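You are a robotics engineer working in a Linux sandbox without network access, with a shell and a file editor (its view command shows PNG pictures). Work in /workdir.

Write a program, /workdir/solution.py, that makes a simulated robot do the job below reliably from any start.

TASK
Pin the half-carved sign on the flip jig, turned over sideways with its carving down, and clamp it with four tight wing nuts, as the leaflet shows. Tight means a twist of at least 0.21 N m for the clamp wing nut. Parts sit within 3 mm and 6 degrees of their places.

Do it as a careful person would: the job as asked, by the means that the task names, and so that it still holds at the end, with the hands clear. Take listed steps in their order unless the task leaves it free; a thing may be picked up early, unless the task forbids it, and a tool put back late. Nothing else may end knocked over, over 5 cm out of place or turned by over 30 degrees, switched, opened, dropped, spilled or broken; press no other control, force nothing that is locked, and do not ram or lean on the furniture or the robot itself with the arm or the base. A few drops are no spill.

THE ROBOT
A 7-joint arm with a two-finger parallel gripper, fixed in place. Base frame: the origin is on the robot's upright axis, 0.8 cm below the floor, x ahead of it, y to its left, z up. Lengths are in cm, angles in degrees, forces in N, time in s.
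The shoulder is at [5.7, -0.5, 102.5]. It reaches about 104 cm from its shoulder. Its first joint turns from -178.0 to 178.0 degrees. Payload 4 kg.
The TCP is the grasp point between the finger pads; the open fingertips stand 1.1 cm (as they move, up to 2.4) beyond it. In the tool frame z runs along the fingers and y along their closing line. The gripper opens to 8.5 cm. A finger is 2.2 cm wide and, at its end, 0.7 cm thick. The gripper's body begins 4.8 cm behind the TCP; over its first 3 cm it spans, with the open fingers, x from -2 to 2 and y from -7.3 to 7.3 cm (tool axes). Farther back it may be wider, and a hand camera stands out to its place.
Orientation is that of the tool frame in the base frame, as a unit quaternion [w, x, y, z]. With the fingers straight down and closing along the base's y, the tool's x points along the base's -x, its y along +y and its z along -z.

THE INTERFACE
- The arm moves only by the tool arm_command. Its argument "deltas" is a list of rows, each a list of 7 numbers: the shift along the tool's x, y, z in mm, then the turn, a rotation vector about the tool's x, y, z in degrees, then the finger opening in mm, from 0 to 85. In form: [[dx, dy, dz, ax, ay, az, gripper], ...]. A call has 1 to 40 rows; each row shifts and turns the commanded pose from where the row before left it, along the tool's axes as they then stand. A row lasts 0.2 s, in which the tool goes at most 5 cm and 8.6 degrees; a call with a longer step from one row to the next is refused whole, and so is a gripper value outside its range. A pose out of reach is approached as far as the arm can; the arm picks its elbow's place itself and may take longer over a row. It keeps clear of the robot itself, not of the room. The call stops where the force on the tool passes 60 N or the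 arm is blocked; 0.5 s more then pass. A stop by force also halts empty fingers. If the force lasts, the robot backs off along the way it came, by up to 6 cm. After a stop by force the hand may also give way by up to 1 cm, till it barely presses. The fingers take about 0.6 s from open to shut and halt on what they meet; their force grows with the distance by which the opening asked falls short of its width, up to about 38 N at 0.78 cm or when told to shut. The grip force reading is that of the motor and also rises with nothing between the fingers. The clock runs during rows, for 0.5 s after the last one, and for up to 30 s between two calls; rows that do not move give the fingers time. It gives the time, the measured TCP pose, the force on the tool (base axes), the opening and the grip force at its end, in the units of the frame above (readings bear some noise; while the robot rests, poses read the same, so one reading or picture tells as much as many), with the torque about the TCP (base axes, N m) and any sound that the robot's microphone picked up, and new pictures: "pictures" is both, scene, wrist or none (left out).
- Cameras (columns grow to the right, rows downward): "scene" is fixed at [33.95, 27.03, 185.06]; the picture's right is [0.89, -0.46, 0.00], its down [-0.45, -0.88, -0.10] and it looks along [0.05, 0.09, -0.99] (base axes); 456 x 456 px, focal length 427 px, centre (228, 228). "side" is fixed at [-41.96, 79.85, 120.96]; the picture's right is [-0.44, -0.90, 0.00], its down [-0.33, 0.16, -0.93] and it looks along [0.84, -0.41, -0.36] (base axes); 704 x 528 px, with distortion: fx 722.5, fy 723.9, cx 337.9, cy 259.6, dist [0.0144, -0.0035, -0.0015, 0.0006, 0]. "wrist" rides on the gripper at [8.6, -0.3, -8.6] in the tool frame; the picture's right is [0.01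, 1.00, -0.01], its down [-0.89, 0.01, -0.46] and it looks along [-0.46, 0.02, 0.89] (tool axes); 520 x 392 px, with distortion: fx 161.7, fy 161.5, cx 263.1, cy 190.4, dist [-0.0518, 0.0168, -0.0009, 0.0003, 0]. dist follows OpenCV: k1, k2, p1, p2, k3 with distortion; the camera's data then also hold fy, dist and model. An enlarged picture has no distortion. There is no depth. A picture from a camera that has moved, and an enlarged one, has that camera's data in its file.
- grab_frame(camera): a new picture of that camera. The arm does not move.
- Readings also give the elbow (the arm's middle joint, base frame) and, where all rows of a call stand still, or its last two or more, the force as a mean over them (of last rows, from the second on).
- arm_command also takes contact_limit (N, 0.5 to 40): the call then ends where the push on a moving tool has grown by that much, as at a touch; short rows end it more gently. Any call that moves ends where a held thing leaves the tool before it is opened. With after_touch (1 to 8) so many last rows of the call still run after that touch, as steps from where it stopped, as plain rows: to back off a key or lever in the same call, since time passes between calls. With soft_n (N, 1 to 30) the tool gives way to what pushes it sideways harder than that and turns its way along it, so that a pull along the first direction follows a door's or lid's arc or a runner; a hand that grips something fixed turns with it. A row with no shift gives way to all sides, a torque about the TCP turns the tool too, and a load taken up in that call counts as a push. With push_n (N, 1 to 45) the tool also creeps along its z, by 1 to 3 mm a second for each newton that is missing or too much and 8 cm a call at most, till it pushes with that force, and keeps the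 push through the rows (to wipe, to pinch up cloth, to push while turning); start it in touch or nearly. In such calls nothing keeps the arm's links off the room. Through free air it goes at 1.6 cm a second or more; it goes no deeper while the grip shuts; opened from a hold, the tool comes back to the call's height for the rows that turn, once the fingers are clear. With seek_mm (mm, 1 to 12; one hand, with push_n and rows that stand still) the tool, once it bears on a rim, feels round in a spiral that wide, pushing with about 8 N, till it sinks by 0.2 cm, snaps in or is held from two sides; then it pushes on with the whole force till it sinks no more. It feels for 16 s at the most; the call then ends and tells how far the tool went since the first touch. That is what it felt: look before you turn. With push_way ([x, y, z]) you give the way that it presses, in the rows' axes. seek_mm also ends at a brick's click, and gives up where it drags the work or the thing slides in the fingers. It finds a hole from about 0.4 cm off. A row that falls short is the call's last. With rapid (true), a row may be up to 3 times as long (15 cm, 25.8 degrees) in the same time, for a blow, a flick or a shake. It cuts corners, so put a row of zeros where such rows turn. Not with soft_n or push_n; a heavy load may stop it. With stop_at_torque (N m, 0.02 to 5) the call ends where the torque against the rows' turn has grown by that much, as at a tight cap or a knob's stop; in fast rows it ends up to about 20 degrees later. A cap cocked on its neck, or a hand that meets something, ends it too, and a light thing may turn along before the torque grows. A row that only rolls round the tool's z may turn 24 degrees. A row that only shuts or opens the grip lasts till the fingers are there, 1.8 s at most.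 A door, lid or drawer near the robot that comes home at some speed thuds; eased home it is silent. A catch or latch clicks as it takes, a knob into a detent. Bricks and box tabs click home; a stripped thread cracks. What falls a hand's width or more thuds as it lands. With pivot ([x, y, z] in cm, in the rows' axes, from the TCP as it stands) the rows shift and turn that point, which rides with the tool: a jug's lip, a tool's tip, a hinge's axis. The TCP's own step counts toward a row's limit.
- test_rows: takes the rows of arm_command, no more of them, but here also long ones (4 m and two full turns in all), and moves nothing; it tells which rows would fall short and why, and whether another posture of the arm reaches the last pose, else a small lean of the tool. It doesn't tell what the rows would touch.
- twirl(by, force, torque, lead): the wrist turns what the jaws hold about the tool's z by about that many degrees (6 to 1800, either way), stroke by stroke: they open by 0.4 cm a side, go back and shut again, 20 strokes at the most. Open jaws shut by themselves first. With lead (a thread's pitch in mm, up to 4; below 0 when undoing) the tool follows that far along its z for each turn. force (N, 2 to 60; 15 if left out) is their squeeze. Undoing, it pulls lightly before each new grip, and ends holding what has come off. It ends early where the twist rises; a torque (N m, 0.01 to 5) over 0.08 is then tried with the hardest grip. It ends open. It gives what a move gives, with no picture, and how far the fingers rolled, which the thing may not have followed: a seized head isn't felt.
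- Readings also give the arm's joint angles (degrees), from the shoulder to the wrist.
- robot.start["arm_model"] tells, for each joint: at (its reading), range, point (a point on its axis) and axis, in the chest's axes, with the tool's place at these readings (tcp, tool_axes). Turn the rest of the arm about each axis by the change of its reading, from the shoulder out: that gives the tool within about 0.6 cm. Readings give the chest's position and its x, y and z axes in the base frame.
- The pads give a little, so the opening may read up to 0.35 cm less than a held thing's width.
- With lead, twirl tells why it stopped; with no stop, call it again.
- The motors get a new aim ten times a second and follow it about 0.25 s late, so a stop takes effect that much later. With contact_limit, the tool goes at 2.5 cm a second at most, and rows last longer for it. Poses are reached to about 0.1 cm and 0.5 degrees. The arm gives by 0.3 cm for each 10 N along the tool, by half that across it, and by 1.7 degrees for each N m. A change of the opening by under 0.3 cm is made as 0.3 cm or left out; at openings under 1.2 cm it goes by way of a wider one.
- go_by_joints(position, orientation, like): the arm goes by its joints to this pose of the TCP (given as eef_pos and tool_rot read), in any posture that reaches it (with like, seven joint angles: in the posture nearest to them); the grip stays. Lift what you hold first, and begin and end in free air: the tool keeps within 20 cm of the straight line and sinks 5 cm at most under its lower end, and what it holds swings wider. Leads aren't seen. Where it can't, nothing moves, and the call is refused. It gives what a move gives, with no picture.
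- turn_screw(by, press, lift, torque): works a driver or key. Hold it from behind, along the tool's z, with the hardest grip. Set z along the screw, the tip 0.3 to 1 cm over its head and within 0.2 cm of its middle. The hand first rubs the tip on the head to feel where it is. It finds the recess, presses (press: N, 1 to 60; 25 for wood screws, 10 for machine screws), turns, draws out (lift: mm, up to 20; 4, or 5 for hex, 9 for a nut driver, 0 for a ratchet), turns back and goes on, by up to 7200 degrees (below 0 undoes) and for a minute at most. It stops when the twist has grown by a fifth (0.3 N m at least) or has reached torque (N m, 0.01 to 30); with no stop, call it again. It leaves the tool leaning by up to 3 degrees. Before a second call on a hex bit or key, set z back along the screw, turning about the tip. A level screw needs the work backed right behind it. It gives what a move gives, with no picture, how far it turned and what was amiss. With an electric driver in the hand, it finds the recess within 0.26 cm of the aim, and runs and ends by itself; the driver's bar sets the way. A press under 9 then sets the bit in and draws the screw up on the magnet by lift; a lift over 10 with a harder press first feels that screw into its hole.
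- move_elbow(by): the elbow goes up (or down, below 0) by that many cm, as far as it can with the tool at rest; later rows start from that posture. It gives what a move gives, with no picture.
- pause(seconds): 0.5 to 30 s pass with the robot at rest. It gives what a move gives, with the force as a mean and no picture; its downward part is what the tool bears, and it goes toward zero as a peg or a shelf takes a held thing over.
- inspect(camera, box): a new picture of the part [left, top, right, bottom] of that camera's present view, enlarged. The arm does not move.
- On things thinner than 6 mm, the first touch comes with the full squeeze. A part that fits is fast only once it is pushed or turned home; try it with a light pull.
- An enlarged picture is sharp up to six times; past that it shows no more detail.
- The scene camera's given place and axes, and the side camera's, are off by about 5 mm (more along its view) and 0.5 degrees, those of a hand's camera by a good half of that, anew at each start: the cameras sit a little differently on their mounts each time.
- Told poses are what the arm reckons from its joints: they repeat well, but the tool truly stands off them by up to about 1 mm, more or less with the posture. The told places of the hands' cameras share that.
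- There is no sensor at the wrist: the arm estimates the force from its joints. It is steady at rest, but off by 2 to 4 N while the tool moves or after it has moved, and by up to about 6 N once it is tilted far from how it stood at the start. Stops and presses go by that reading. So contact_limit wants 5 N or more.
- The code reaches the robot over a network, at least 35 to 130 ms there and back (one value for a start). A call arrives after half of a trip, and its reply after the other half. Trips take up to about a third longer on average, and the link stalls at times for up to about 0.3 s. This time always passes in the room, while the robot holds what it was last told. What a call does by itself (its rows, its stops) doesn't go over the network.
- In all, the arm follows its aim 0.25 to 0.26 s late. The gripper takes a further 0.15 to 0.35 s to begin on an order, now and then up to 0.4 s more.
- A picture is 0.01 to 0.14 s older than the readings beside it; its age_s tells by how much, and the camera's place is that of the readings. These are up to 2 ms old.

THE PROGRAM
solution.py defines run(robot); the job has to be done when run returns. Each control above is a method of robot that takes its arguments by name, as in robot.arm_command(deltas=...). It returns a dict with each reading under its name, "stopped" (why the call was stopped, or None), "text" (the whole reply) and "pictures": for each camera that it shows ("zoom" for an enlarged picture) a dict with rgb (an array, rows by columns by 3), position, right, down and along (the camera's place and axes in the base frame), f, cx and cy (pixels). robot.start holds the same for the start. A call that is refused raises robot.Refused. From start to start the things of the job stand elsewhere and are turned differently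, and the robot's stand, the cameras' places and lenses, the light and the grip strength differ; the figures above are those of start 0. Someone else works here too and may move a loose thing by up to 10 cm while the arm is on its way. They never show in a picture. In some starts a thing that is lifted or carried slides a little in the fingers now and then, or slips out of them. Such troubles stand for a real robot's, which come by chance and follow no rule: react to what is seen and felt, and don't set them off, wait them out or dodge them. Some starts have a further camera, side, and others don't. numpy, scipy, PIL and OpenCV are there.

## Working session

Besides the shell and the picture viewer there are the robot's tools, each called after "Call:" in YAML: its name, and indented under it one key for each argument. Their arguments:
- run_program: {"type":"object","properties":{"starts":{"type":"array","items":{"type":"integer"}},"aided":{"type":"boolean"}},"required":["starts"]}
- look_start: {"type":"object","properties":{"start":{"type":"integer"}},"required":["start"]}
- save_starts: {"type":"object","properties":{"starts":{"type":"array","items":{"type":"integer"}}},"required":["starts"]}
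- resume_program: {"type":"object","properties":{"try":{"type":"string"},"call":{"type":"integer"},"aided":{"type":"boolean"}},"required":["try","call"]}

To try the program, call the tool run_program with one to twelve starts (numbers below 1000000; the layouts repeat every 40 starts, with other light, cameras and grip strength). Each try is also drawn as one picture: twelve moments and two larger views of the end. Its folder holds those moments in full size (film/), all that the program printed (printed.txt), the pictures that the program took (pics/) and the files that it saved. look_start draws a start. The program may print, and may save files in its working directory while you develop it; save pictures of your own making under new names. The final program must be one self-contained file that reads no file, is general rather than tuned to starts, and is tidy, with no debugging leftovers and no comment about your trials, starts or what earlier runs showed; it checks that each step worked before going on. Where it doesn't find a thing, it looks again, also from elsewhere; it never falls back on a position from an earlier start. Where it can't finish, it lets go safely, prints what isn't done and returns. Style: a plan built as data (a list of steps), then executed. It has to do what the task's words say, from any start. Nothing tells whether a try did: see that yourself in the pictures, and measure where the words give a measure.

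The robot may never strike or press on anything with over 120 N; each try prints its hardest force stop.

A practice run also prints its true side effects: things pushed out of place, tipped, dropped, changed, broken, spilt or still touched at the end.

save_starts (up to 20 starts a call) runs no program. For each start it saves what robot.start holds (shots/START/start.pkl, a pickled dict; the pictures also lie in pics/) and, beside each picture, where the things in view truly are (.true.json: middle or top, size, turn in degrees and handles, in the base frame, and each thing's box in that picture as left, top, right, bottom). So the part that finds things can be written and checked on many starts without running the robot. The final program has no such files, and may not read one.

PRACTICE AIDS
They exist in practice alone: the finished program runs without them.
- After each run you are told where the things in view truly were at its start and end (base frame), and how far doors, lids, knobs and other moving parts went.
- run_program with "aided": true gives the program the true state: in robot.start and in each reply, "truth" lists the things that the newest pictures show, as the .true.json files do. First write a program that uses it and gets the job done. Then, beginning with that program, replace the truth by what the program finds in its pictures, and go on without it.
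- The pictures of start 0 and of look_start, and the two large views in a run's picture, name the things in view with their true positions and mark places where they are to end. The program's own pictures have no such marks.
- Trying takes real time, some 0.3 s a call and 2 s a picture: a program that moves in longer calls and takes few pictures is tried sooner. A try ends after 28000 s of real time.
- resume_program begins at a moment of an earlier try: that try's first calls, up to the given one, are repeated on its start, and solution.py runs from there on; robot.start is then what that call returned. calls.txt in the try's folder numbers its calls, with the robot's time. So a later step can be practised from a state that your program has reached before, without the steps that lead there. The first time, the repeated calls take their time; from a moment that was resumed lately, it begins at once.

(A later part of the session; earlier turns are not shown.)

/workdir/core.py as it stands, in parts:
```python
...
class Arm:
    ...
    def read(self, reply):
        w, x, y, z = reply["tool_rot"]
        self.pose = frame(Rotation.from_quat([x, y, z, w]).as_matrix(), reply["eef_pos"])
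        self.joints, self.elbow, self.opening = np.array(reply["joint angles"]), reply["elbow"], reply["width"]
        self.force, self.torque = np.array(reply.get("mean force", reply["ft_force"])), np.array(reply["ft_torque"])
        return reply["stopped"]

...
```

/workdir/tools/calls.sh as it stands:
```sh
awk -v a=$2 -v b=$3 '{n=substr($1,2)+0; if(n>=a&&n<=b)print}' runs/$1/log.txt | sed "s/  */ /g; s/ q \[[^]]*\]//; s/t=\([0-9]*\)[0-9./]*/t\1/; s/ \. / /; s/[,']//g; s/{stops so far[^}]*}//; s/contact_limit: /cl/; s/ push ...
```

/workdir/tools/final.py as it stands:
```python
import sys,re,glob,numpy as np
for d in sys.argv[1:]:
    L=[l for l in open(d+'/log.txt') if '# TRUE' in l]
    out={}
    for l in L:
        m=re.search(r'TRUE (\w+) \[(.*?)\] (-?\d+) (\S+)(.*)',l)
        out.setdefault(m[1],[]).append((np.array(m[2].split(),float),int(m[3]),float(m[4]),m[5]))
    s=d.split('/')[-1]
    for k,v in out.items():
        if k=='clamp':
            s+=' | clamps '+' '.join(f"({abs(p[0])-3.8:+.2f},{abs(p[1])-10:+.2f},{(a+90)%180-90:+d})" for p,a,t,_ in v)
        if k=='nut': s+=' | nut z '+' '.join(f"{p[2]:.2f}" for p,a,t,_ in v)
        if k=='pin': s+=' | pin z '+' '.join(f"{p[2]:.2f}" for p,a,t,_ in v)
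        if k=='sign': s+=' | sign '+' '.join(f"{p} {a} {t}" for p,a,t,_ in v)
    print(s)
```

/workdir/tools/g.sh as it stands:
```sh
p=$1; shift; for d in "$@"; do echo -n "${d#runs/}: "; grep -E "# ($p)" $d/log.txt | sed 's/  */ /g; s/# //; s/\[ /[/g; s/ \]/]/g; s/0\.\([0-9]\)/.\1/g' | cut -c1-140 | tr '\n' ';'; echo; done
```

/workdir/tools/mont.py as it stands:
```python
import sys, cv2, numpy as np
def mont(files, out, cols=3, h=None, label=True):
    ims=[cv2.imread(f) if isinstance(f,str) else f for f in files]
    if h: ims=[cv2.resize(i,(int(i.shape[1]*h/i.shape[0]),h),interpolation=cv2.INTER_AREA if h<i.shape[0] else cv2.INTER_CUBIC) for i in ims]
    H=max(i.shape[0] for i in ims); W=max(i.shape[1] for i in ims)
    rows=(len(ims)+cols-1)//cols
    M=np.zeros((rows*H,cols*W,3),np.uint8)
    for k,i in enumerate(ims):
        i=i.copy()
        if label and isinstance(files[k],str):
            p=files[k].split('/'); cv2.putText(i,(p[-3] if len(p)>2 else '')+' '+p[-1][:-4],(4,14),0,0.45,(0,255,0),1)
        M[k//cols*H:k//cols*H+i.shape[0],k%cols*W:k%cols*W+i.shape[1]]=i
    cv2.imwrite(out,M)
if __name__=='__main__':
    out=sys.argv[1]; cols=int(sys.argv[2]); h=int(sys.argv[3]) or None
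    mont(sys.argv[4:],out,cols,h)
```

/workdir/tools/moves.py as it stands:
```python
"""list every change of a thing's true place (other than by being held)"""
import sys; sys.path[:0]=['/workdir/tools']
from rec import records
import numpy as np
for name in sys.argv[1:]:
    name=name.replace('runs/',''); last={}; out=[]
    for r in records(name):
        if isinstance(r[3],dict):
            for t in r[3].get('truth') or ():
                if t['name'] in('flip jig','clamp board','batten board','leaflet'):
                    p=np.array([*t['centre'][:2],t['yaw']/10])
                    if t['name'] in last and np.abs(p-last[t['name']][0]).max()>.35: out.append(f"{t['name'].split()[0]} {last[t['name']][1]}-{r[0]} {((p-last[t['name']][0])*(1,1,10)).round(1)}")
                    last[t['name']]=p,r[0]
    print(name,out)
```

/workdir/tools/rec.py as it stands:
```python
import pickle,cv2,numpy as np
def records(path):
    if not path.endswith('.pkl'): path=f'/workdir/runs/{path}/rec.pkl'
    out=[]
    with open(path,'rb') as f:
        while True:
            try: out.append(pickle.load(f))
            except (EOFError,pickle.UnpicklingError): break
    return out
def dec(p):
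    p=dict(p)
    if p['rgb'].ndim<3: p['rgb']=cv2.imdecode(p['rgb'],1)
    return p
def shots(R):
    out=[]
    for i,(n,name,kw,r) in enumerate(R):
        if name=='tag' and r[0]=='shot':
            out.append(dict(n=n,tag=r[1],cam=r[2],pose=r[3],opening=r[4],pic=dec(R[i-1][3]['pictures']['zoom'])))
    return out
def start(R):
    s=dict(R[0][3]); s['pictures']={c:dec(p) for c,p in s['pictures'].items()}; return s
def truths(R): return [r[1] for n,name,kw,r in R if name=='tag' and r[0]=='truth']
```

Call:
run_program:
  starts: [20,21,22,23,24,25,26,27,28,29,50,127]
  aided: true

```text
start 20: the program ran to its end; ended at 1645 s after 842 calls; force stops 0; side effects: none; picture: runs/035_start20/film.png
truly, at the start (base frame, cm): flip jig middle [37.4, 40.7, 77.4], turned -20.0 degrees; half-carved sign middle [19.0, 50.5, 79.7], turned -101.0 degrees; dowel pin middle [51.3, 19.4, 75.8], turned 105.0 degrees; dowel pin middle [58.9, 14.6, 75.8], turned 134.0 degrees; toe clamp middle [60.7, 29.9, 75.9], turned -85.0 degrees; toe clamp middle [77.0, 28.1, 75.0], turned 58.0 degrees; toe clamp middle [66.3, 42.4, 74.7], turned -49.0 degrees; toe clamp middle [65.8, 10.9, 75.1], turned 61.0 degrees; clamp wing nut middle [48.1, 17.9, 75.6], turned -39.0 degrees; clamp wing nut middle [46.6, 26.8, 73.9], turned -168.0 degrees; clamp wing nut middle [63.2, 16.5, 75.6], turned 55.0 degrees; clamp wing nut middle [71.3, 18.4, 73.9], turned -3.0 degrees; clamp board middle [60.7, 25.9, 74.1], turned -32.0 degrees
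truly, at the end (base frame, cm): flip jig middle [37.5, 40.6, 77.4], turned -20.0 degrees; half-carved sign middle [37.5, 40.6, 79.5], turned 160.0 degrees; dowel pin middle [39.7, 46.8, 79.5], turned 132.0 degrees; dowel pin middle [35.3, 34.4, 79.5], turned 159.0 degrees; toe clamp middle [44.5, 48.9, 79.8], turned -20.0 degrees; toe clamp middle [37.3, 51.4, 79.8], turned -20.0 degrees; toe clamp middle [37.6, 29.9, 79.8], turned 160.0 degrees; toe clamp middle [30.5, 32.5, 79.8], turned 161.0 degrees; clamp wing nut middle [30.5, 32.5, 81.4], turned -8.0 degrees; clamp wing nut middle [37.7, 29.9, 81.4], turned 160.0 degrees; clamp wing nut middle [44.5, 48.8, 81.4], turned 172.0 degrees; clamp wing nut middle [37.3, 51.3, 81.4], turned -7.0 degrees; clamp board middle [60.7, 25.9, 74.1], turned -32.0 degrees; batten board middle [17.5, 52.9, 76.2], turned -16.0 degrees; leaflet middle [61.3, 64.4, 86.5], turned -44.0 degrees
turn the sign over onto the pins: the sign could not be got into a good grip
The sign is pinned and clamped.

start 21: the program ran to its end; ended at 1595 s after 843 calls; force stops 0; side effects: none; picture: runs/035_start21/film.png
truly, at the start (base frame, cm): flip jig middle [56.7, 34.8, 78.0], turned -66.0 degrees; half-carved sign middle [47.6, 52.6, 80.1], turned 81.0 degrees; dowel pin middle [57.9, 12.3, 76.4], turned -156.0 degrees; dowel pin middle [61.2, 4.1, 76.4], turned 156.0 degrees; toe clamp middle [67.8, 19.2, 76.6], turned -40.0 degrees; toe clamp middle [71.5, -4.2, 74.9], turned 53.0 degrees; toe clamp middle [89.2, 12.3, 74.9], turned -144.0 degrees; toe clamp middle [81.1, 1.1, 74.9], turned -168.0 degrees; clamp wing nut middle [53.6, 12.6, 75.3], turned -68.0 degrees; clamp wing nut middle [62.2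, 9.6, 76.2], turned -41.0 degrees; clamp wing nut middle [58.8, 3.8, 76.2], turned -170.0 degrees; clamp wing nut middle [72.2, 10.2, 76.2], turned -176.0 degrees; clamp board middle [69.1, 12.1, 74.8], turned -68.0 degrees
truly, at the end (base frame, cm): flip jig middle [56.6, 34.8, 78.0], turned -66.0 degrees; half-carved sign middle [56.6, 34.8, 80.0], turned 114.0 degrees; dowel pin middle [62.5, 37.4, 80.0], turned -137.0 degrees; dowel pin middle [50.7, 32.1, 80.0], turned 172.0 degrees; toe clamp middle [46.1, 34.0, 80.4], turned 114.0 degrees; toe clamp middle [67.2, 35.5, 80.4], turned -66.0 degrees; toe clamp middle [64.0, 42.2, 80.4], turned -66.0 degrees; toe clamp middle [49.0, 27.2, 80.4], turned 113.0 degrees; clamp wing nut middle [49.2, 27.3, 82.0], turned -110.0 degrees; clamp wing nut middle [67.1, 35.4, 82.0], turned 73.0 degrees; clamp wing nut middle [64.0, 42.2, 82.0], turned 42.0 degrees; clamp wing nut middle [46.1, 34.1, 82.0], turned -109.0 degrees; clamp board middle [69.6, 11.4, 74.8], turned -65.0 degrees; batten board middle [47.5, 54.3, 76.7], turned -58.0 degrees; leaflet middle [79.8, 48.8, 87.2], turned -61.0 degrees
screw down nut 4: a part is not where it was seen
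The sign is pinned and clamped.

start 22: the program ran to its end; ended at 2706 s after 1275 calls; force stops 0; side effects: none; picture: runs/035_start22/film.png
truly, at the start (base frame, cm): flip jig middle [25.6, 44.5, 78.2], turned -24.0 degrees; half-carved sign middle [5.5, 65.3, 79.9], turned 166.0 degrees; dowel pin middle [38.6, 22.3, 76.4], turned 151.0 degrees; dowel pin middle [47.3, 18.6, 76.4], turned 97.0 degrees; toe clamp middle [40.8, 32.7, 76.6], turned 151.0 degrees; toe clamp middle [54.0, 35.9, 76.6], turned 37.0 degrees; toe clamp middle [62.5, 45.7, 74.8], turned -168.0 degrees; toe clamp middle [53.0, 18.4, 76.6], turned -69.0 degrees; clamp wing nut middle [45.5, 25.3, 76.2], turned -69.0 degrees; clamp wing nut middle [42.7, 40.3, 76.2], turned -112.0 degrees; clamp wing nut middle [60.1, 24.4, 74.5], turned 39.0 degrees; clamp wing nut middle [64.4, 29.5, 74.5], turned -66.0 degrees; clamp board middle [47.2, 30.5, 74.7], turned -23.0 degrees
truly, at the end (base frame, cm): flip jig middle [25.6, 44.5, 78.2], turned -24.0 degrees; half-carved sign middle [25.6, 44.5, 80.3], turned 156.0 degrees; dowel pin middle [28.4, 50.8, 80.3], turned -169.0 degrees; dowel pin middle [22.8, 38.2, 80.3], turned 139.0 degrees; toe clamp middle [33.5, 52.4, 80.7], turned -24.0 degrees; toe clamp middle [17.7, 36.6, 80.7], turned 156.0 degrees; toe clamp middle [26.2, 55.6, 80.7], turned -24.0 degrees; toe clamp middle [24.9, 33.2, 80.7], turned 156.0 degrees; clamp wing nut middle [33.5, 52.4, 82.3], turned 57.0 degrees; clamp wing nut middle [17.7, 36.6, 82.3], turned 58.0 degrees; clamp wing nut middle [25.0, 33.3, 82.3], turned -119.0 degrees; clamp wing nut middle [26.2, 55.7, 82.3], turned 58.0 degrees; clamp board middle [47.2, 30.5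, 74.7], turned -23.0 degrees; batten board middle [8.1, 65.0, 76.5], turned -23.0 degrees; leaflet middle [41.9, 73.7, 87.1], turned -41.0 degrees
turn the sign over onto the pins: the sign could not be got into a good grip
turn the sign over onto the pins: the sign could not be got into a good grip
turn the sign over onto the pins: the sign could not be got into a good grip
turn the sign over onto the pins: the sign could not be got into a good grip
The sign is pinned and clamped.

start 23: the program ran to its end; ended at 1396 s after 737 calls; force stops 0; side effects: none; picture: runs/035_start23/film.png
truly, at the start (base frame, cm): flip jig middle [36.5, 48.0, 77.8], turned -35.0 degrees; half-carved sign middle [20.8, 69.4, 79.9], turned 6.0 degrees; dowel pin middle [44.1, 20.4, 76.2], turned -148.0 degrees; dowel pin middle [51.2, 15.2, 76.2], turned -76.0 degrees; toe clamp middle [39.2, 27.3, 74.7], turned -48.0 degrees; toe clamp middle [61.1, 11.8, 74.7], turned -22.0 degrees; toe clamp middle [69.1, 33.8, 74.7], turned 38.0 degrees; toe clamp middle [68.3, 20.7, 74.7], turned -92.0 degrees; clamp wing nut middle [43.6, 33.1, 74.4], turned 52.0 degrees; clamp wing nut middle [41.5, 23.4, 76.1], turned 39.0 degrees; clamp wing nut middle [57.6, 28.7, 76.1], turned -30.0 degrees; clamp wing nut middle [53.4, 12.2, 76.1], turned -77.0 degrees
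truly, at the end (base frame, cm): flip jig middle [36.5, 47.7, 77.8], turned -36.0 degrees; half-carved sign middle [36.5, 47.7, 79.8], turned 144.0 degrees; dowel pin middle [40.3, 52.9, 79.8], turned -105.0 degrees; dowel pin middle [32.8, 42.5, 79.8], turned -31.0 degrees; toe clamp middle [33.8, 37.6, 80.2], turned 143.0 degrees; toe clamp middle [27.8, 41.9, 80.2], turned 144.0 degrees; toe clamp middle [39.2, 57.8, 80.2], turned -37.0 degrees; toe clamp middle [45.2, 53.5, 80.2], turned -36.0 degrees; clamp wing nut middle [33.8, 37.6, 81.8], turned 102.0 degrees; clamp wing nut middle [39.2, 57.8, 81.8], turned 124.0 degrees; clamp wing nut middle [27.8, 41.9, 81.8], turned -59.0 degrees; clamp wing nut middle [45.2, 53.4, 81.8], turned -69.0 degrees; clamp board middle [53.7, 26.1, 74.6], turned -36.0 degrees; batten board middle [19.7, 69.6, 76.6], turned -36.0 degrees; leaflet middle [60.2, 68.3, 87.0], turned -30.0 degrees
The sign is pinned and clamped.

start 24: the program ran to its end; ended at 1375 s after 747 calls; force stops 0; side effects: none; picture: runs/035_start24/film.png
truly, at the start (base frame, cm): flip jig middle [30.3, 43.3, 77.9], turned -29.0 degrees; half-carved sign middle [9.3, 54.7, 80.3], turned 80.0 degrees; dowel pin middle [37.5, 23.0, 76.3], turned -24.0 degrees; dowel pin middle [44.2, 17.9, 76.3], turned 160.0 degrees; toe clamp middle [48.3, 37.4, 76.5], turned 168.0 degrees; toe clamp middle [45.3, 14.9, 76.5], turned -94.0 degrees; toe clamp middle [64.0, 35.9, 74.9], turned 9.0 degrees; toe clamp middle [66.9, 26.6, 74.9], turned -30.0 degrees; clamp wing nut middle [33.2, 23.9, 76.2], turned 154.0 degrees; clamp wing nut middle [41.2, 32.0, 76.2], turned 169.0 degrees; clamp wing nut middle [53.2, 33.0, 76.2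], turned -30.0 degrees; clamp wing nut middle [52.7, 25.0, 76.2], turned 165.0 degrees; clamp board middle [46.9, 28.2, 74.8], turned -38.0 degrees
truly, at the end (base frame, cm): flip jig middle [28.7, 41.2, 77.9], turned -27.0 degrees; half-carved sign middle [28.7, 41.3, 79.8], turned 153.0 degrees; dowel pin middle [31.5, 46.8, 79.8], turned 6.0 degrees; dowel pin middle [25.9, 35.7, 79.8], turned 139.0 degrees; toe clamp middle [27.6, 31.2, 80.1], turned 153.0 degrees; toe clamp middle [29.8, 51.4, 80.1], turned -27.0 degrees; toe clamp middle [21.3, 34.3, 80.1], turned 153.0 degrees; toe clamp middle [36.1, 48.1, 80.1], turned -27.0 degrees; clamp wing nut middle [36.1, 48.0, 81.6], turned 174.0 degrees; clamp wing nut middle [27.7, 31.3, 81.6], turned 163.0 degrees; clamp wing nut middle [21.3, 34.5, 81.6], turned -1.0 degrees; clamp wing nut middle [29.7, 51.2, 81.6], turned 176.0 degrees; clamp board middle [46.9, 28.2, 74.8], turned -38.0 degrees; batten board middle [8.6, 55.2, 76.8], turned -23.0 degrees; leaflet middle [54.7, 65.9, 87.2], turned -44.0 degrees
put on clamp 1: a part is no longer where it was measured
The sign is pinned and clamped.

start 25: the program ran to its end; ended at 2805 s after 1311 calls; force stops 0; side effects: none; picture: runs/035_start25/film.png
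truly, at the start (base frame, cm): flip jig middle [54.9, 36.7, 77.4], turned -51.0 degrees; half-carved sign middle [47.3, 59.1, 79.4], turned 43.0 degrees; dowel pin middle [56.2, 9.9, 75.7], turned -158.0 degrees; dowel pin middle [61.4, 3.0, 75.7], turned -167.0 degrees; toe clamp middle [69.3, 21.1, 75.9], turned -49.0 degrees; toe clamp middle [70.9, 10.8, 75.9], turned 51.0 degrees; toe clamp middle [88.6, 15.5, 74.3], turned 43.0 degrees; toe clamp middle [64.8, -2.9, 75.4], turned -104.0 degrees; clamp wing nut middle [59.3, 14.0, 75.6], turned 134.0 degrees; clamp wing nut middle [61.3, 17.2, 75.6], turned -57.0 degrees; clamp wing nut middle [70.2, 4.6, 75.6], turned 5.0 degrees; clamp wing nut middle [78.6, 11.2, 75.6], turned -38.0 degrees; batten board middle [47.7, 60.6, 76.1], turned -86.0 degrees
truly, at the end (base frame, cm): flip jig middle [54.8, 36.6, 77.4], turned -52.0 degrees; half-carved sign middle [54.8, 36.6, 79.3], turned 128.0 degrees; dowel pin middle [59.8, 40.5, 79.3], turned -139.0 degrees; dowel pin middle [49.7, 32.6, 79.3], turned -129.0 degrees; toe clamp middle [64.7, 39.7, 79.7], turned -52.0 degrees; toe clamp middle [44.8, 33.5, 79.7], turned 129.0 degrees; toe clamp middle [49.4, 27.7, 79.7], turned 128.0 degrees; toe clamp middle [60.1, 45.5, 79.7], turned -52.0 degrees; clamp wing nut middle [60.1, 45.5, 81.2], turned -29.0 degrees; clamp wing nut middle [44.9, 33.5, 81.2], turned 147.0 degrees; clamp wing nut middle [64.6, 39.7, 81.2], turned -28.0 degrees; clamp wing nut middle [49.4, 27.7, 81.2], turned 150.0 degrees; clamp board middle [66.9, 12.6, 74.1], turned -53.0 degrees; batten board middle [47.7, 60.6, 76.1], turned -86.0 degrees; leaflet middle [84.3, 51.2, 86.6], turned -64.0 degrees
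turn the sign over onto the pins: the sign could not be got into a good grip
turn the sign over onto the pins: the sign could not be got into a good grip
turn the sign over onto the pins: the sign could not be got into a good grip
turn the sign over onto the pins: the sign could not be got into a good grip
The sign is pinned and clamped.

start 26: the program ran to its end; ended at 1284 s after 702 calls; force stops 0; side effects: none; picture: runs/035_start26/film.png
truly, at the start (base frame, cm): flip jig middle [25.8, 55.4, 77.8], turned 176.0 degrees; half-carved sign middle [4.2, 61.3, 80.0], turned -151.0 degrees; dowel pin middle [40.4, 32.4, 76.0], turned 125.0 degrees; dowel pin middle [47.6, 26.5, 76.0], turned 47.0 degrees; toe clamp middle [48.9, 44.7, 76.2], turned -71.0 degrees; toe clamp middle [55.8, 36.9, 76.2], turned -79.0 degrees; toe clamp middle [53.8, 52.1, 76.2], turned 50.0 degrees; toe clamp middle [62.8, 42.1, 76.2], turned -32.0 degrees; clamp wing nut middle [45.5, 25.9, 75.9], turned -22.0 degrees; clamp wing nut middle [43.1, 40.3, 75.9], turned 164.0 degrees; clamp wing nut middle [53.0, 28.5, 75.9], turned 132.0 degrees; clamp wing nut middle [54.7, 23.3, 74.1], turned 109.0 degrees; clamp board middle [50.9, 37.8, 74.3], turned -40.0 degrees
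truly, at the end (base frame, cm): flip jig middle [25.7, 55.5, 77.8], turned 176.0 degrees; half-carved sign middle [25.7, 55.5, 79.9], turned -4.0 degrees; dowel pin middle [26.1, 62.3, 79.9], turned 157.0 degrees; dowel pin middle [25.2, 48.7, 79.9], turned 69.0 degrees; toe clamp middle [28.9, 44.9, 80.2], turned 176.0 degrees; toe clamp middle [30.3, 65.6, 80.2], turned -4.0 degrees; toe clamp middle [22.5, 66.1, 80.2], turned -4.0 degrees; toe clamp middle [21.1, 45.4, 80.2], turned 176.0 degrees; clamp wing nut middle [29.0, 44.9, 81.9], turned 6.0 degrees; clamp wing nut middle [21.1, 45.4, 81.9], turned -155.0 degrees; clamp wing nut middle [30.3, 65.6, 81.9], turned -159.0 degrees; clamp wing nut middle [22.5, 66.1, 81.9], turned -153.0 degrees; batten board middle [2.4, 63.1, 76.4], turned -10.0 degrees; leaflet middle [51.5, 76.0, 86.7], turned -22.0 degrees; clamp board middle [50.9, 37.8, 74.3], turned -40.0 degrees
put in pin 2: a part is not where it was seen
The sign is pinned and clamped.

start 27: the program ran to its end; ended at 1393 s after 757 calls; force stops 0; side effects: none; picture: runs/035_start27/film.png
truly, at the start (base frame, cm): flip jig middle [46.1, 31.4, 79.0], turned -42.0 degrees; half-carved sign middle [31.4, 55.7, 80.9], turned 43.0 degrees; dowel pin middle [50.1, 8.7, 77.3], turned -56.0 degrees; dowel pin middle [55.9, 1.6, 77.3], turned 67.0 degrees; toe clamp middle [57.4, 14.4, 77.5], turned 121.0 degrees; toe clamp middle [66.7, -1.9, 75.7], turned 119.0 degrees; toe clamp middle [80.9, 12.0, 76.6], turned 68.0 degrees; toe clamp middle [71.0, 13.2, 77.5], turned -119.0 degrees; clamp wing nut middle [49.8, 12.7, 77.1], turned -132.0 degrees; clamp wing nut middle [46.3, 9.6, 77.1], turned 16.0 degrees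; clamp wing nut middle [75.7, 3.5, 75.4], turned 38.0 degrees; clamp wing nut middle [56.2, -2.6, 77.1], turned -4.0 degrees; clamp board middle [61.3, 11.9, 75.6], turned -51.0 degrees
truly, at the end (base frame, cm): flip jig middle [46.2, 31.4, 79.0], turned -43.0 degrees; half-carved sign middle [46.2, 31.4, 81.1], turned 138.0 degrees; dowel pin middle [41.7, 26.4, 81.1], turned -36.0 degrees; dowel pin middle [50.8, 36.4, 81.1], turned 111.0 degrees; toe clamp middle [36.4, 26.5, 81.4], turned 138.0 degrees; toe clamp middle [50.3, 41.6, 81.4], turned -42.0 degrees; toe clamp middle [42.2, 21.2, 81.4], turned 137.0 degrees; toe clamp middle [56.1, 36.3, 81.4], turned -43.0 degrees; clamp wing nut middle [42.2, 21.2, 83.1], turned -44.0 degrees; clamp wing nut middle [50.3, 41.5, 83.1], turned 96.0 degrees; clamp wing nut middle [36.4, 26.4, 83.1], turned 114.0 degrees; clamp wing nut middle [56.0, 36.3, 83.1], turned -47.0 degrees; clamp board middle [61.3, 11.9, 75.6], turned -51.0 degrees; batten board middle [33.5, 56.7, 77.5], turned -67.0 degrees; leaflet middle [77.1, 43.6, 88.0], turned -52.0 degrees
The sign is pinned and clamped.

start 28: the program ran to its end; ended at 1276 s after 739 calls; force stops 0; side effects: none; picture: runs/035_start28/film.png
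truly, at the start (base frame, cm): flip jig middle [29.5, 42.8, 77.2], turned -116.0 degrees; half-carved sign middle [9.7, 53.7, 79.3], turned 21.0 degrees; dowel pin middle [46.1, 24.9, 75.6], turned 64.0 degrees; dowel pin middle [53.6, 20.5, 75.6], turned 54.0 degrees; toe clamp middle [52.8, 34.0, 75.7], turned 163.0 degrees; toe clamp middle [70.0, 28.2, 74.1], turned -137.0 degrees; toe clamp middle [58.8, 43.5, 75.7], turned 122.0 degrees; toe clamp middle [56.3, 24.8, 75.7], turned 7.0 degrees; clamp wing nut middle [46.1, 31.7, 75.4], turned 119.0 degrees; clamp wing nut middle [43.4, 26.1, 75.4], turned 57.0 degrees; clamp wing nut middle [59.3, 11.0, 73.8], turned 8.0 degrees; clamp wing nut middle [55.7, 17.1, 75.4], turned -177.0 degrees; clamp board middle [55.0, 31.4, 74.0], turned -31.0 degrees
truly, at the end (base frame, cm): 
screw down nut 2: a clamp had shifted under its nut
The sign is pinned and clamped.

start 29: the program ran to its end; ended at 2089 s after 1349 calls; force stops 0; side effects: none; picture: runs/035_start29/film.png
truly, at the start (base frame, cm): flip jig middle [58.8, 27.9, 78.7], turned -65.0 degrees; half-carved sign middle [44.6, 48.5, 80.6], turned 115.0 degrees; dowel pin middle [58.9, 2.6, 77.0], turned 105.0 degrees; dowel pin middle [63.8, -4.9, 77.0], turned -69.0 degrees; toe clamp middle [60.5, 9.7, 77.2], turned 174.0 degrees; toe clamp middle [65.2, 2.9, 77.2], turned -20.0 degrees; toe clamp middle [86.1, 6.5, 76.8], turned -57.0 degrees; toe clamp middle [79.5, -7.1, 75.5], turned -81.0 degrees; clamp wing nut middle [51.7, 3.6, 75.3], turned 122.0 degrees; clamp wing nut middle [60.7, -2.5, 76.9], turned 45.0 degrees; clamp wing nut middle [63.7, -14.9, 75.3], turned -4.0 degrees; clamp wing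 nut middle [71.5, -8.5, 75.2], turned 150.0 degrees; batten board middle [45.8, 46.8, 77.3], turned -60.0 degrees; clamp board middle [70.1, 4.6, 75.4], turned -57.0 degrees
truly, at the end (base frame, cm): flip jig middle [57.5, 26.9, 78.7], turned -71.0 degrees; half-carved sign middle [57.5, 26.9, 80.7], turned 109.0 degrees; dowel pin middle [51.3, 24.8, 80.8], turned 129.0 degrees; dowel pin middle [63.7, 29.1, 80.7], turned -48.0 degrees; toe clamp middle [46.9, 27.2, 81.1], turned 109.0 degrees; toe clamp middle [68.1, 26.6, 81.1], turned -71.0 degrees; toe clamp middle [49.2, 20.1, 81.1], turned 109.0 degrees; toe clamp middle [65.6, 33.7, 81.1], turned -71.0 degrees; clamp wing nut middle [65.6, 33.7, 82.7], turned 58.0 degrees; clamp wing nut middle [68.1, 26.6, 82.7], turned 45.0 degrees; clamp wing nut middle [49.3, 20.1, 82.7], turned 43.0 degrees; clamp wing nut middle [46.8, 27.3, 82.7], turned -139.0 degrees; batten board middle [49.6, 43.9, 77.3], turned -57.0 degrees; clamp board middle [70.1, 4.6, 75.4], turned -57.0 degrees; leaflet middle [86.5, 40.5, 87.8], turned -62.0 degrees
screw down nut 2: a part is not where it was seen
screw down nut 4: a part is not where it was seen
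screw down nut 4: a part is not where it was seen
The sign is pinned and clamped.

start 50: the program ran to its end; ended at 1379 s after 755 calls; force stops 0; side effects: none; picture: runs/035_start50/film.png
truly, at the start (base frame, cm): flip jig middle [38.1, 41.7, 77.9], turned -39.0 degrees; half-carved sign middle [8.3, 55.2, 79.7], turned -176.0 degrees; dowel pin middle [48.0, 22.4, 76.2], turned 127.0 degrees; dowel pin middle [55.4, 16.9, 76.2], turned -10.0 degrees; toe clamp middle [56.8, 24.0, 76.3], turned 151.0 degrees; toe clamp middle [69.6, 26.5, 76.3], turned 50.0 degrees; toe clamp middle [64.9, 36.7, 76.3], turned 138.0 degrees; toe clamp middle [68.8, 17.0, 74.6], turned 54.0 degrees; clamp wing nut middle [44.2, 20.2, 75.0], turned -174.0 degrees; clamp wing nut middle [49.8, 19.9, 76.0], turned 3.0 degrees; clamp wing nut middle [74.7, 27.5, 74.3], turned -140.0 degrees; clamp wing nut middle [60.3, 11.7, 74.3], turned 92.0 degrees; batten board middle [10.5, 54.8, 76.3], turned -56.0 degrees
truly, at the end (base frame, cm): flip jig middle [38.3, 41.7, 77.9], turned -38.0 degrees; half-carved sign middle [38.3, 41.8, 79.9], turned 142.0 degrees; dowel pin middle [34.1, 36.5, 79.9], turned 134.0 degrees; dowel pin middle [42.5, 47.1, 79.9], turned 25.0 degrees; toe clamp middle [41.5, 52.2, 80.3], turned -39.0 degrees; toe clamp middle [34.9, 31.3, 80.3], turned 141.0 degrees; toe clamp middle [47.6, 47.4, 80.3], turned -39.0 degrees; toe clamp middle [28.9, 36.2, 80.3], turned 142.0 degrees; clamp wing nut middle [41.6, 52.2, 82.0], turned 129.0 degrees; clamp wing nut middle [47.7, 47.3, 82.0], turned -47.0 degrees; clamp wing nut middle [28.9, 36.1, 82.0], turned -49.0 degrees; clamp wing nut middle [35.0, 31.3, 82.0],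 turned 133.0 degrees; clamp board middle [58.2, 28.5, 74.5], turned -37.0 degrees; batten board middle [10.5, 54.8, 76.3], turned -56.0 degrees; leaflet middle [63.4, 64.8, 86.9], turned -42.0 degrees
The sign is pinned and clamped.

start 127: the program ran to its end; ended at 1770 s after 976 calls; force stops 0; side effects: none; picture: runs/035_start127/film.png
truly, at the start (base frame, cm): flip jig middle [50.3, 28.3, 77.4], turned -46.0 degrees; half-carved sign middle [46.6, 56.6, 79.7], turned -55.0 degrees; dowel pin middle [57.0, 1.3, 75.8], turned 165.0 degrees; dowel pin middle [61.2, -6.0, 75.8], turned 125.0 degrees; toe clamp middle [69.3, 10.1, 75.9], turned -33.0 degrees; toe clamp middle [71.1, 1.2, 75.9], turned -109.0 degrees; toe clamp middle [84.3, 5.2, 74.3], turned 20.0 degrees; toe clamp middle [76.6, 5.0, 75.9], turned 78.0 degrees; clamp wing nut middle [58.5, -10.3, 74.0], turned -112.0 degrees; clamp wing nut middle [53.4, 4.2, 75.6], turned -127.0 degrees; clamp wing nut middle [67.5, -9.4, 74.7], turned 167.0 degrees; clamp wing nut middle [80.5, -7.8, 74.0], turned 65.0 degrees; clamp board middle [67.7, 2.6, 74.2], turned -60.0 degrees
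truly, at the end (base frame, cm): flip jig middle [50.1, 28.3, 77.4], turned -46.0 degrees; half-carved sign middle [50.1, 28.3, 79.3], turned 134.0 degrees; dowel pin middle [45.7, 24.0, 79.3], turned -164.0 degrees; dowel pin middle [54.5, 32.7, 79.3], turned 156.0 degrees; toe clamp middle [59.4, 32.3, 79.6], turned -46.0 degrees; toe clamp middle [54.3, 37.4, 79.6], turned -45.0 degrees; toe clamp middle [45.9, 19.1, 79.6], turned 135.0 degrees; toe clamp middle [40.9, 24.3, 79.6], turned 135.0 degrees; clamp wing nut middle [45.9, 19.1, 81.1], turned -54.0 degrees; clamp wing nut middle [59.3, 32.3, 81.1], turned -56.0 degrees; clamp wing nut middle [54.3, 37.4, 81.1], turned -39.0 degrees; clamp wing nut middle [40.9, 24.3, 81.1], turned 134.0 degrees; clamp board middle [67.6, 2.8, 74.2], turned -60.0 degrees; batten board middle [46.7, 55.2, 76.3], turned -82.0 degrees
put on clamp 1: a part is not where it was seen
The sign is pinned and clamped.
```

```bash
cd /workdir && python3 tools/final.py runs/035* | cut -c1-190; python3 tools/moves.py runs/035*; grep -l leant runs/035*/log.txt; bash tools/g.sh "plan|slide jig" runs/035*; bash tools/g.sh "CHECK sign" runs/035_start2[025] | sed 's/CHECK sign //g' | cut -c1-900
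```

```text
035_start127 | sign [-0.    0.    0.62] 180 180.0 | pin z 0.62 0.62 | clamps (+0.07,+0.05,+0) (+0.00,-0.04,+1) (+0.07,+0.04,+1) (+0.00,-0.03,+1) | nut z 2.53 2.53 2.53 2.53
035_start20 | sign [ 0.   -0.    0.55] 180 180.0 | pin z 0.55 0.55 | clamps (-0.04,+0.20,+0) (+0.07,+0.10,+0) (-0.06,+0.04,+0) (+0.03,+0.01,+1) | nut z 2.45 2.45 2.45 2.45
035_start21 | sign [0.   0.   0.54] 180 180.0 | pin z 0.54 0.54 | clamps (-0.15,+0.06,+0) (-0.02,+0.12,+0) (-0.04,-0.05,+0) (+0.07,+0.22,-1) | nut z 2.57 2.57 2.57 2.57
035_start22 | sign [0.   0.   0.57] 180 180.0 | pin z 0.57 0.57 | clamps (+0.05,+0.00,+0) (+0.05,+0.00,+0) (-0.01,-0.04,+0) (-0.02,+0.18,+0) | nut z 2.49 2.49 2.49 2.49
035_start23 | sign [-0.    0.    0.47] 180 180.0 | pin z 0.47 0.47 | clamps (+0.01,-0.02,-1) (-0.07,+0.01,+0) (+0.01,-0.02,-1) (-0.07,+0.01,+0) | nut z 2.51 2.51 2.51 2.51
035_start24 | sign [-0.05  0.1   0.52] 180 180.0 | pin z 0.52 0.52 | clamps (-0.04,+0.04,+0) (+0.06,+0.23,+0) (-0.08,+0.12,+0) (-0.08,+0.12,+0) | nut z 2.44 2.44 2.44 2.44
035_start25 | sign [0.   0.   0.54] 180 180.0 | pin z 0.54 0.54 | clamps (+0.03,+0.01,+0) (+0.09,+0.10,+1) (-0.04,+0.08,+0) (+0.02,+0.00,+0) | nut z 2.50 2.50 2.50 2.50
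035_start26 | sign [0.   0.   0.64] 180 180.0 | pin z 0.64 0.64 | clamps (-0.06,+0.06,+0) (+0.04,+0.05,+0) (-0.06,+0.06,+0) (+0.04,+0.05,+0) | nut z 2.58 2.58 2.58 2.58
035_start27 | sign [-0.   0.   0.6] -180 180.0 | pin z 0.60 0.60 | clamps (+0.06,-0.01,+0) (-0.05,+0.07,+0) (+0.02,+0.00,-1) (+0.13,+0.06,-1) | nut z 2.55 2.55 2.55 2.55
035_start28
035_start29 | sign [0.   0.   0.58] 180 180.0 | pin z 0.68 0.58 | clamps (+0.00,-0.02,+0) (+0.00,-0.02,+0) (-0.08,+0.15,+0) (-0.02,-0.04,+0) | nut z 2.60 2.60 2.60 2.60
035_start50 | sign [-0.06  0.08  0.49] -180 180.0 | pin z 0.49 0.49 | clamps (+0.11,-0.02,-1) (-0.10,+0.03,-1) (-0.13,+0.00,-1) (+0.07,-0.09,+0) | nut z 2.55 2.55 2.55 2.55
035_start127 []
035_start20 []
035_start21 ['clamp 201-202 [ 0.5 -0.7  3. ]', 'flip 389-390 [ 0.4 -0.2  0. ]']
035_start22 []
035_start23 []
035_start24 ['flip 50-51 [-1.3 -1.9  2. ]']
035_start25 []
035_start26 []
035_start27 []
035_start28 []
035_start29 ['batten 192-193 [ 3.8 -3.   4. ]', 'flip 665-666 [-0.2 -0.6 -3. ]', 'flip 941-942 [-0.5  0.1 -2. ]']
035_start50 []
035_start127: [155] plan 6 True [.08 .07 -.01];
035_start20: [136] plan 18 False [-.04 .02 -.02];[173] plan 18 False [-.01 .03 -.04];[210] plan 34 False [-.01 .01 .09];[245] plan 34 True [-.04 .04 -.02];
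035_start21: [148] plan 12 False [-.01 .01 -.04];[179] plan 18 True [0. .08 -.01];
035_start22: [163] plan 26 False [.03 -.01 .07];[194] plan 18 False [.03 -0. .11];[227] plan 26 False [.04 -0. .06];[258] plan 18 False [.02 -0. .06];[302] plan 26 False [.03 .01 -0.];[333] plan 18 False [.02 -.02 .08];[366] plan 26 False [.04 .02 -.01];[397] plan 18 False [.03 -0. .08];[441] plan 26 False [.05 0. .06];[472] plan 18 False [.03 -.01 .07];[505] plan 26 False [.04 .01 .03];[536] plan 18 False [.01 -.02 .09];[580] plan 26 False [.03 -.01 .09];[611] plan 18 False [.04 -.02 .06];[644] plan 34 False [.04 -.02 .06];[675] plan 26 False [.03 -.02 .1];[719] plan 12 False [.1 0. -.04];[753] plan 12 True [.01 -.02 .05];
035_start23: [172] plan 6 False [-.05 .08 -.06];[204] plan 26 True [-.07 .05 -.13];
035_start24: [44] slide jig [-1.4 -2.42 0.];[180] plan 34 False [-.03 .03 -.05];[215] plan 34 False [-.03 .05 .01];[255] plan 34 True [-.08 .12 -.05];
035_start25: [168] plan 12 False [-0. .01 .07];[199] plan 12 False [-.02 .02 .07];[230] plan 6 False [.02 .01 .01];[261] plan 6 False [.01 .02 .03];[305] plan 12 False [-.01 .01 .06];[336] plan 12 False [-.01 .02 .09];[367] plan 12 False [-.04 .02 .08];[398] plan 12 False [-0. 0. .05];[442] plan 12 False [-.02 .02 .06];[473] plan 6 False [.03 .05 -.09];[503] plan 12 False [-.03 .01 .04];[534] plan 12 False [-.02 -0. .05];[578] plan 12 False [-.01 -.01 .08];[609] plan 6 False [.01 .02 0.];[639] plan 12 False [-.02 -0. .1];[670] plan 12 False [0. -0. .06];[714] plan 12 False [-.02 .02 .05];[745] plan 12 False [-0. .01 -0.];[776] plan 12 True [-.03 .01 .06];
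035_start26: [191] plan 26 False [-0. 0. -0.];[225] plan 18 True [-0. .01 0.];
035_start27: [151] plan 26 False [-.08 -.01 -.11];[184] plan 26 True [-.07 .01 -.11];
035_start28: [163] plan 34 False [-.01 0. .03];[203] plan 26 True [-0. -0. .03];
035_start29: [189] plan 34 False [-.05 -.01 -.05];[220] plan 12 True [-.01 -.06 .1];
035_start50: [176] plan 26 False [-.03 -.04 .1];[213] plan 26 True [.03 -0. .25];
035_start20: [130] sc=.64 tilt=.3/0 ERR [-0. -0. -0.] 1;[136] sc=.80 tilt=.2/0 ERR [-.04 .01 -.03] 1;[143] sc=.00 tilt=17.6/18 ERR [.07 -.01 .09] -0;[167] sc=.60 tilt=.3/0 ERR [.01 .01 -.02] 1;[173] sc=.79 tilt=.2/0 ERR [-0. .04 -.06] 1;[180] sc=.00 tilt=17.6/18 ERR [.03 0. .14] 0;[204] sc=.57 tilt=.3/0 ERR [.05 0. -.04] 1;[210] sc=.85 tilt=.3/0 ERR [.04 .01 .05] 0;[217] sc=.00 tilt=33.5/34 ERR [.01 .02 .22] -0;[239] sc=.56 tilt=.2/0 ERR [-0. -.03 -.03] 0;[245] sc=.82 tilt=.3/0 ERR [-.04 .01 -.04] 0;[252] sc=.00 tilt=32.7/33 ERR [-.03 -.04 .14] -0;
035_start22: [157] sc=.52 tilt=.3/0 ERR [.06 -.03 -.01] 0;[163] sc=.90 tilt=.1/0 ERR [.09 -.04 .06] 0;[170] sc=.00 tilt=25.9/26 ERR [.08 -.02 .03] -0;[188] sc=.50 tilt=.3/0 ERR [.02 -.01 -.03] -1;[194] sc=.88 tilt=.2/0 ERR [.05 -.01 .08] -0;[201] sc=.00 tilt=18.2/18 ERR [.09 .01 .04] 0;[219] sc=.48 tilt=.3/0 ERR [-.02 -.03 -.03] -1;[227] sc=.87 tilt=.1/0 ERR [.02 -.03 .03] -0;[234] sc=.00 tilt=25.9/26 ERR [.07 0. 0.] -0;[252] sc=.59 tilt=.2/0 ERR [.04 -.03 -.02] -1;[258] sc=.89 tilt=.2/0 ERR [.06 -.03 .04] -0;[265] sc=.00 tilt=17.9/18 ERR [.09 .04 -.02] -0;[296] sc=.51 tilt=.4/0 ERR [.05 .01 .01] -1;[302] sc=.88 tilt=.4/0 ERR [.08 .02 .01] -1;[309] sc=.00 tilt=25.9/26 ERR [.02 .01 -0.] -1;[327] sc=.52 tilt=.3/0 ERR [-.01 .05 -.02] -1;[333] sc=.88 tilt=.2/0 ERR [.01 .03 .06] -1;[340] sc=.00 tilt=18.1/18 ERR [.02 .06 .03] 0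;[358] sc=.47 tilt=.4/0 ERR [.01 -.01 -.02] -0;[366] sc=.87 tilt=.2
035_start25: [162] sc=.71 tilt=.0/0 ERR [-.02 .04 -.08] -0;[168] sc=.80 tilt=.1/0 ERR [-.02 .06 -.01] -0;[175] sc=.00 tilt=11.9/12 ERR [-.02 .01 .16] -0;[193] sc=.68 tilt=.0/0 ERR [-.05 -.01 -.06] -0;[199] sc=.85 tilt=.0/0 ERR [-.08 .01 0.] -0;[206] sc=.00 tilt=11.7/12 ERR [-.05 -.02 .23] 0;[224] sc=.70 tilt=.4/0 ERR [-.08 .06 -.06] -0;[230] sc=.83 tilt=.5/0 ERR [-.07 .07 -.05] -0;[237] sc=.00 tilt=6.3/6 ERR [.02 -.1 .13] 0;[255] sc=.70 tilt=.5/0 ERR [-.06 -.03 -.1] 0;[261] sc=.82 tilt=.5/0 ERR [-.05 -.01 -.07] 0;[268] sc=.00 tilt=6.5/6 ERR [.01 -.01 .19] 0;[299] sc=.73 tilt=.1/0 ERR [-.04 .03 -.08] -0;[305] sc=.87 tilt=.1/0 ERR [-.05 .04 -.02] -0;[312] sc=.00 tilt=11.7/12 ERR [.01 .02 .17] 0;[330] sc=.67 tilt=.1/0 ERR [-.03 -.02 -.1] 0;[336] sc=.83 tilt=.0/0 ERR [-.04 0. -.02] 0;[343] sc=.00 tilt=12.0/12 ERR [-.02 .01 .06] -0;[361] sc=.69 tilt=.4/0 ERR [.03 .03 -.1] -0;[367] sc=.82 tilt
```

View /workdir/runs/035_start28/film.png

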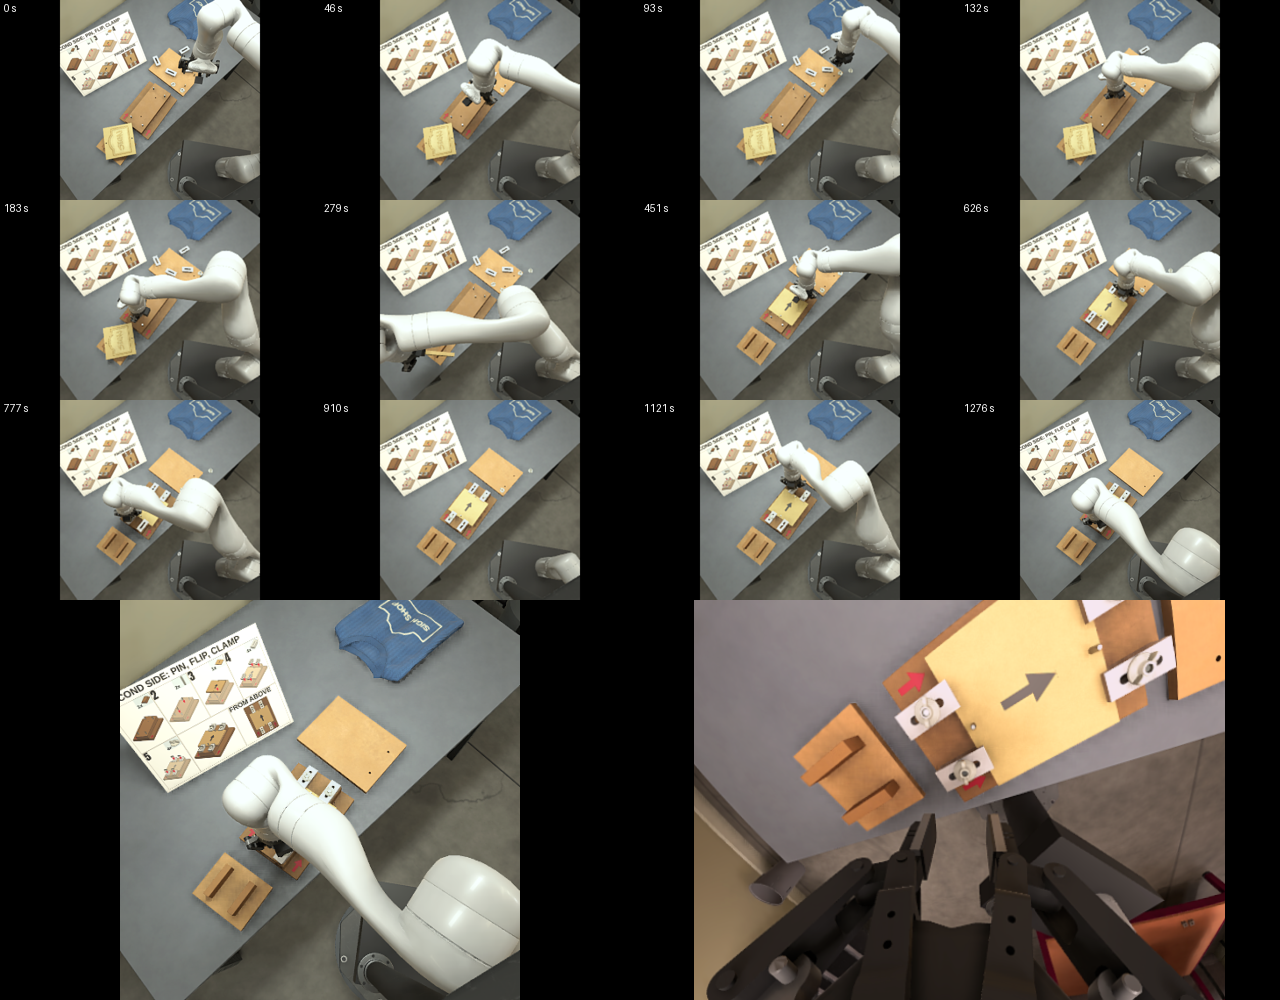

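```bash
cd /workdir && python3 - <<'EOF'
exec(open('/workdir/tools/lab.py').read())
R=records('035_start28'); last=None
for r in R:
    if isinstance(r[3],dict) and r[3].get('pictures'):
        v=bool(r[3].get('truth'))
        if v!=last: print(r[0],r[1],v,end='; '); last=v
EOF
echo; bash tools/g.sh "clamp|twists|TROUBLE" runs/035_start28; bash tools/calls.sh 035_start29 183 222 150
```

```text
0 start True; 734 inspect False; 
035_start28: [280] clamp .9 [-.04 .01 -.01] [.18 -.11 -.09];[310] clamp .95 [-.01 -.09 -.01] [-.3 -.06 .21];[339] clamp .9 [.04 -.09 -.01] [-.06 -.17 .26];[368] clamp .92 [.03 -.06 0.] [-.17 -.03 -.08];[431] twists [0. .34 .37 .5] 22 1.2 [-.03 -.04 -.04];[438] clamp .84 [-.06 -.04 -.04] [.18 -.13 .03];[504] twists [0. .29 .42 .59] 22 1.2 [0. -.03 -.03];[511] clamp .9 [-.05 -.66 -.01] [-.27 -.16 -4.43];[521] clamp .8 [-.06 -.67 -.02] [-.19 -.24 -4.45];[537] clamp .8 [-.06 -.09 -.01] [-.29 -.08 -.15];[537] TROUBLE a clamp had shifted under its nut;[574] twists [0. .23 .46 .27 .2 .38 .05 .29 .51 .51] 26 1.25 [-.02 -.04 -.05];[581] clamp .85 [-.06 -.05 -.02] [-.28 .09 -.12];[656] twists [0. .44 .4 .7] 22 1.2 [.03 -.1 -.02];[663] clamp .85 [0. .02 -.03] [.22 -.13 .73];[728] twists [0. .42 .42] 18 1.25 [-.01 0. -.04];[735] clamp .84 [-.03 -.05 -.02] [-.34 -.17 -2.41];
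[183] arm 6 t272 [31.15 52.87 101.56] F [-1.1 1.8 2.1] M [-0.14 -0.16 -0.19] w 4.09 
[184] arm 5 t274 [31.17 52.88 114.48] F [-0.2 1.4 -0.9] M [-0.26 -0.06 -0.16] w 4.09 
[185] go_ 0 t280 [47.06 35.01 114.48] F [0.1 2.1 -0.2] M [-0.32 0.07 0.01] w 4.09 
[186] arm 2 t281 [47.03 35.06 109.58] F [0.0 1.1 0.3] M [-0.15 -0.05 -0.1] w 4.09 
[187] arm 18 t285 [54.79 41.66 88.25] F [-2.6 1.8 -6.3] M [0.49 0.28 -0.16] w 4.09 
[189] # plan 34 False [-0.05 -0.01 -0.05]
[189] # CHECK sign sc=0.82 tilt0 ERR [-0.1 -0.08 -0.09] 1
[190] arm 13 {cl7} t292 [54.73 41.69 83.21] F [-1.7 -0.1 -5.0] M [0.64 0.4 -0.14] w 4.09 
[191] arm 9 {cl7} t294 [52.85 43.93 81.27] F [-3.0 -0.6 -6.0] M [0.74 0.17 -0.29] w 4.09 
[192] arm 2 t295 [52.95 44.04 82.03] F [-2.2 1.0 2.5] M [1.24 1.23 -0.57] w 2.31 
[192] # pinch 2.31 3.09
[193] arm 20 t300 [51.42 45.34 90.05] F [-3.3 0.4 -7.6] M [0.56 0.02 -0.47] w 1.19 
[194] arm 2 t301 [51.71 45.18 90.8] F [-4.1 1.1 -8.5] M [0.48 0.06 -0.44] w 1.19 
[196] # sign [0.79 0.92] moved [-1.03 -0.07 -0.65] [0.03 0.15 6.61] cam [-0.04 0.02 0.06] [-0.28 0.21 0.18]
[196] # CHECK sign sc=0.00 tilt34 ERR [-0.13 -0.08 0. ] 0
[197] arm 17 t313 [44.47 37.92 109.54] F [-0.8 2.6 -2.0] M [-0.27 -0.18 -0.02] w 1.19 
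[198] arm 26 t319 [34.54 45.67 109.44] F [-0.8 1.0 -2.1] M [-0.09 -0.11 0.08] w 1.19 
[199] arm 16 t323 [36.58 49.02 87.23] F [2.3 4.7 2.8] M [0.2 0.82 -0.89] w 1.19 
[200] arm 18 t327 [36.07 49.42 81.41] F [1.3 6.6 10.5] M [-0.56 -0.31 -0.75] w 1.61 
[200] # down 1.61 2.05 [ 1.3 6.6 10.5]
[201] arm 2 t329 [36.06 49.36 81.61] F [0.4 5.3 3.0] M [-0.01 0.41 -0.82] w 3.04 {out of reach approached as far as the arm can: "row 1 (row 1: the ar
[202] arm 6 t331 [33.52 51.5 81.83] F [1.8 7.2 3.5] M [0.06 0.47 -1.04] w 3.04 
[203] arm 24 t337 [31.42 47.7 109.53] F [-0.1 0.9 0.0] M [-0.09 -0.02 -0.05] w 3.04 
[204] arm 2 t339 [31.43 47.71 109.5] F [-0.1 0.8 0.0] M [-0.07 -0.03 -0.02] w 8.5 
[205] arm 38 t347 [52.6 34.7 90.96] F [-0.3 0.1 2.0] M [0.08 -0.02 0.01] w 8.5 
[206] arm 2 t348 [52.63 34.77 85.04] F [-1.3 0.7 0.3] M [-0.14 -0.2 -0.12] w 8.5 
[208] arm 7 t351 [41.93 33.39 85.08] F [0.1 2.3 -0.9] M [-0.22 0.12 0.05] w 8.5 
[210] arm 2 t352 [41.96 33.36 91.08] F [-0.2 0.9 -0.9] M [-0.17 -0.06 -0.08] w 8.5 
[211] arm 34 t359 [32.56 51.76 90.96] F [-0.7 -0.7 1.0] M [0.26 -0.24 -0.07] w 8.5 
[212] arm 2 t360 [32.55 51.7 85.09] F [-0.6 0.6 0.2] M [-0.18 -0.13 0.0] w 8.5 
[214] # CHECK sign sc=0.66 tilt0 ERR [-0.1 -0.03 -0.04] 0
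[214] # CHECK ? sc=0.49 tilt0 ERR [-0.01 -0.17 -0.08] 180
[214] # STATE stand
[215] arm 2 t370 [32.55 51.69 85.09] F [-0.6 0.5 -0.1] M [-0.16 -0.14 0.0] w 2.76 
[216] arm 6 t372 [32.46 51.72 101.53] F [0.5 -0.3 -0.1] M [0.16 0.07 0.0] w 2.76 
[217] arm 10 t374 [31.28 47.76 109.5] F [-0.5 -1.2 -1.1] M [0.18 -0.03 -0.05] w 2.76 
[218] arm 22 t379 [31.76 48.5 86.49] F [2.9 3.2 2.3] M [0.01 0.45 -0.52] w 2.76 
[220] # plan 12 True [-0.01 -0.06 0.1 ]
[220] # CHECK sign sc=0.78 tilt0 ERR [-0.11 -0.09 0.06] -0
[221] arm 13 {cl7} t386 [31.73 48.44 81.62] F [0.2 2.5 3.6] M [-0.01 0.56 -0.53] w 2.76 
[222] arm 9 {cl7} t388 [35.23 48.31 80.89] F [1.1 3.4 1.7] M [-0.13 0.41 -0.69] w 2.76 
```

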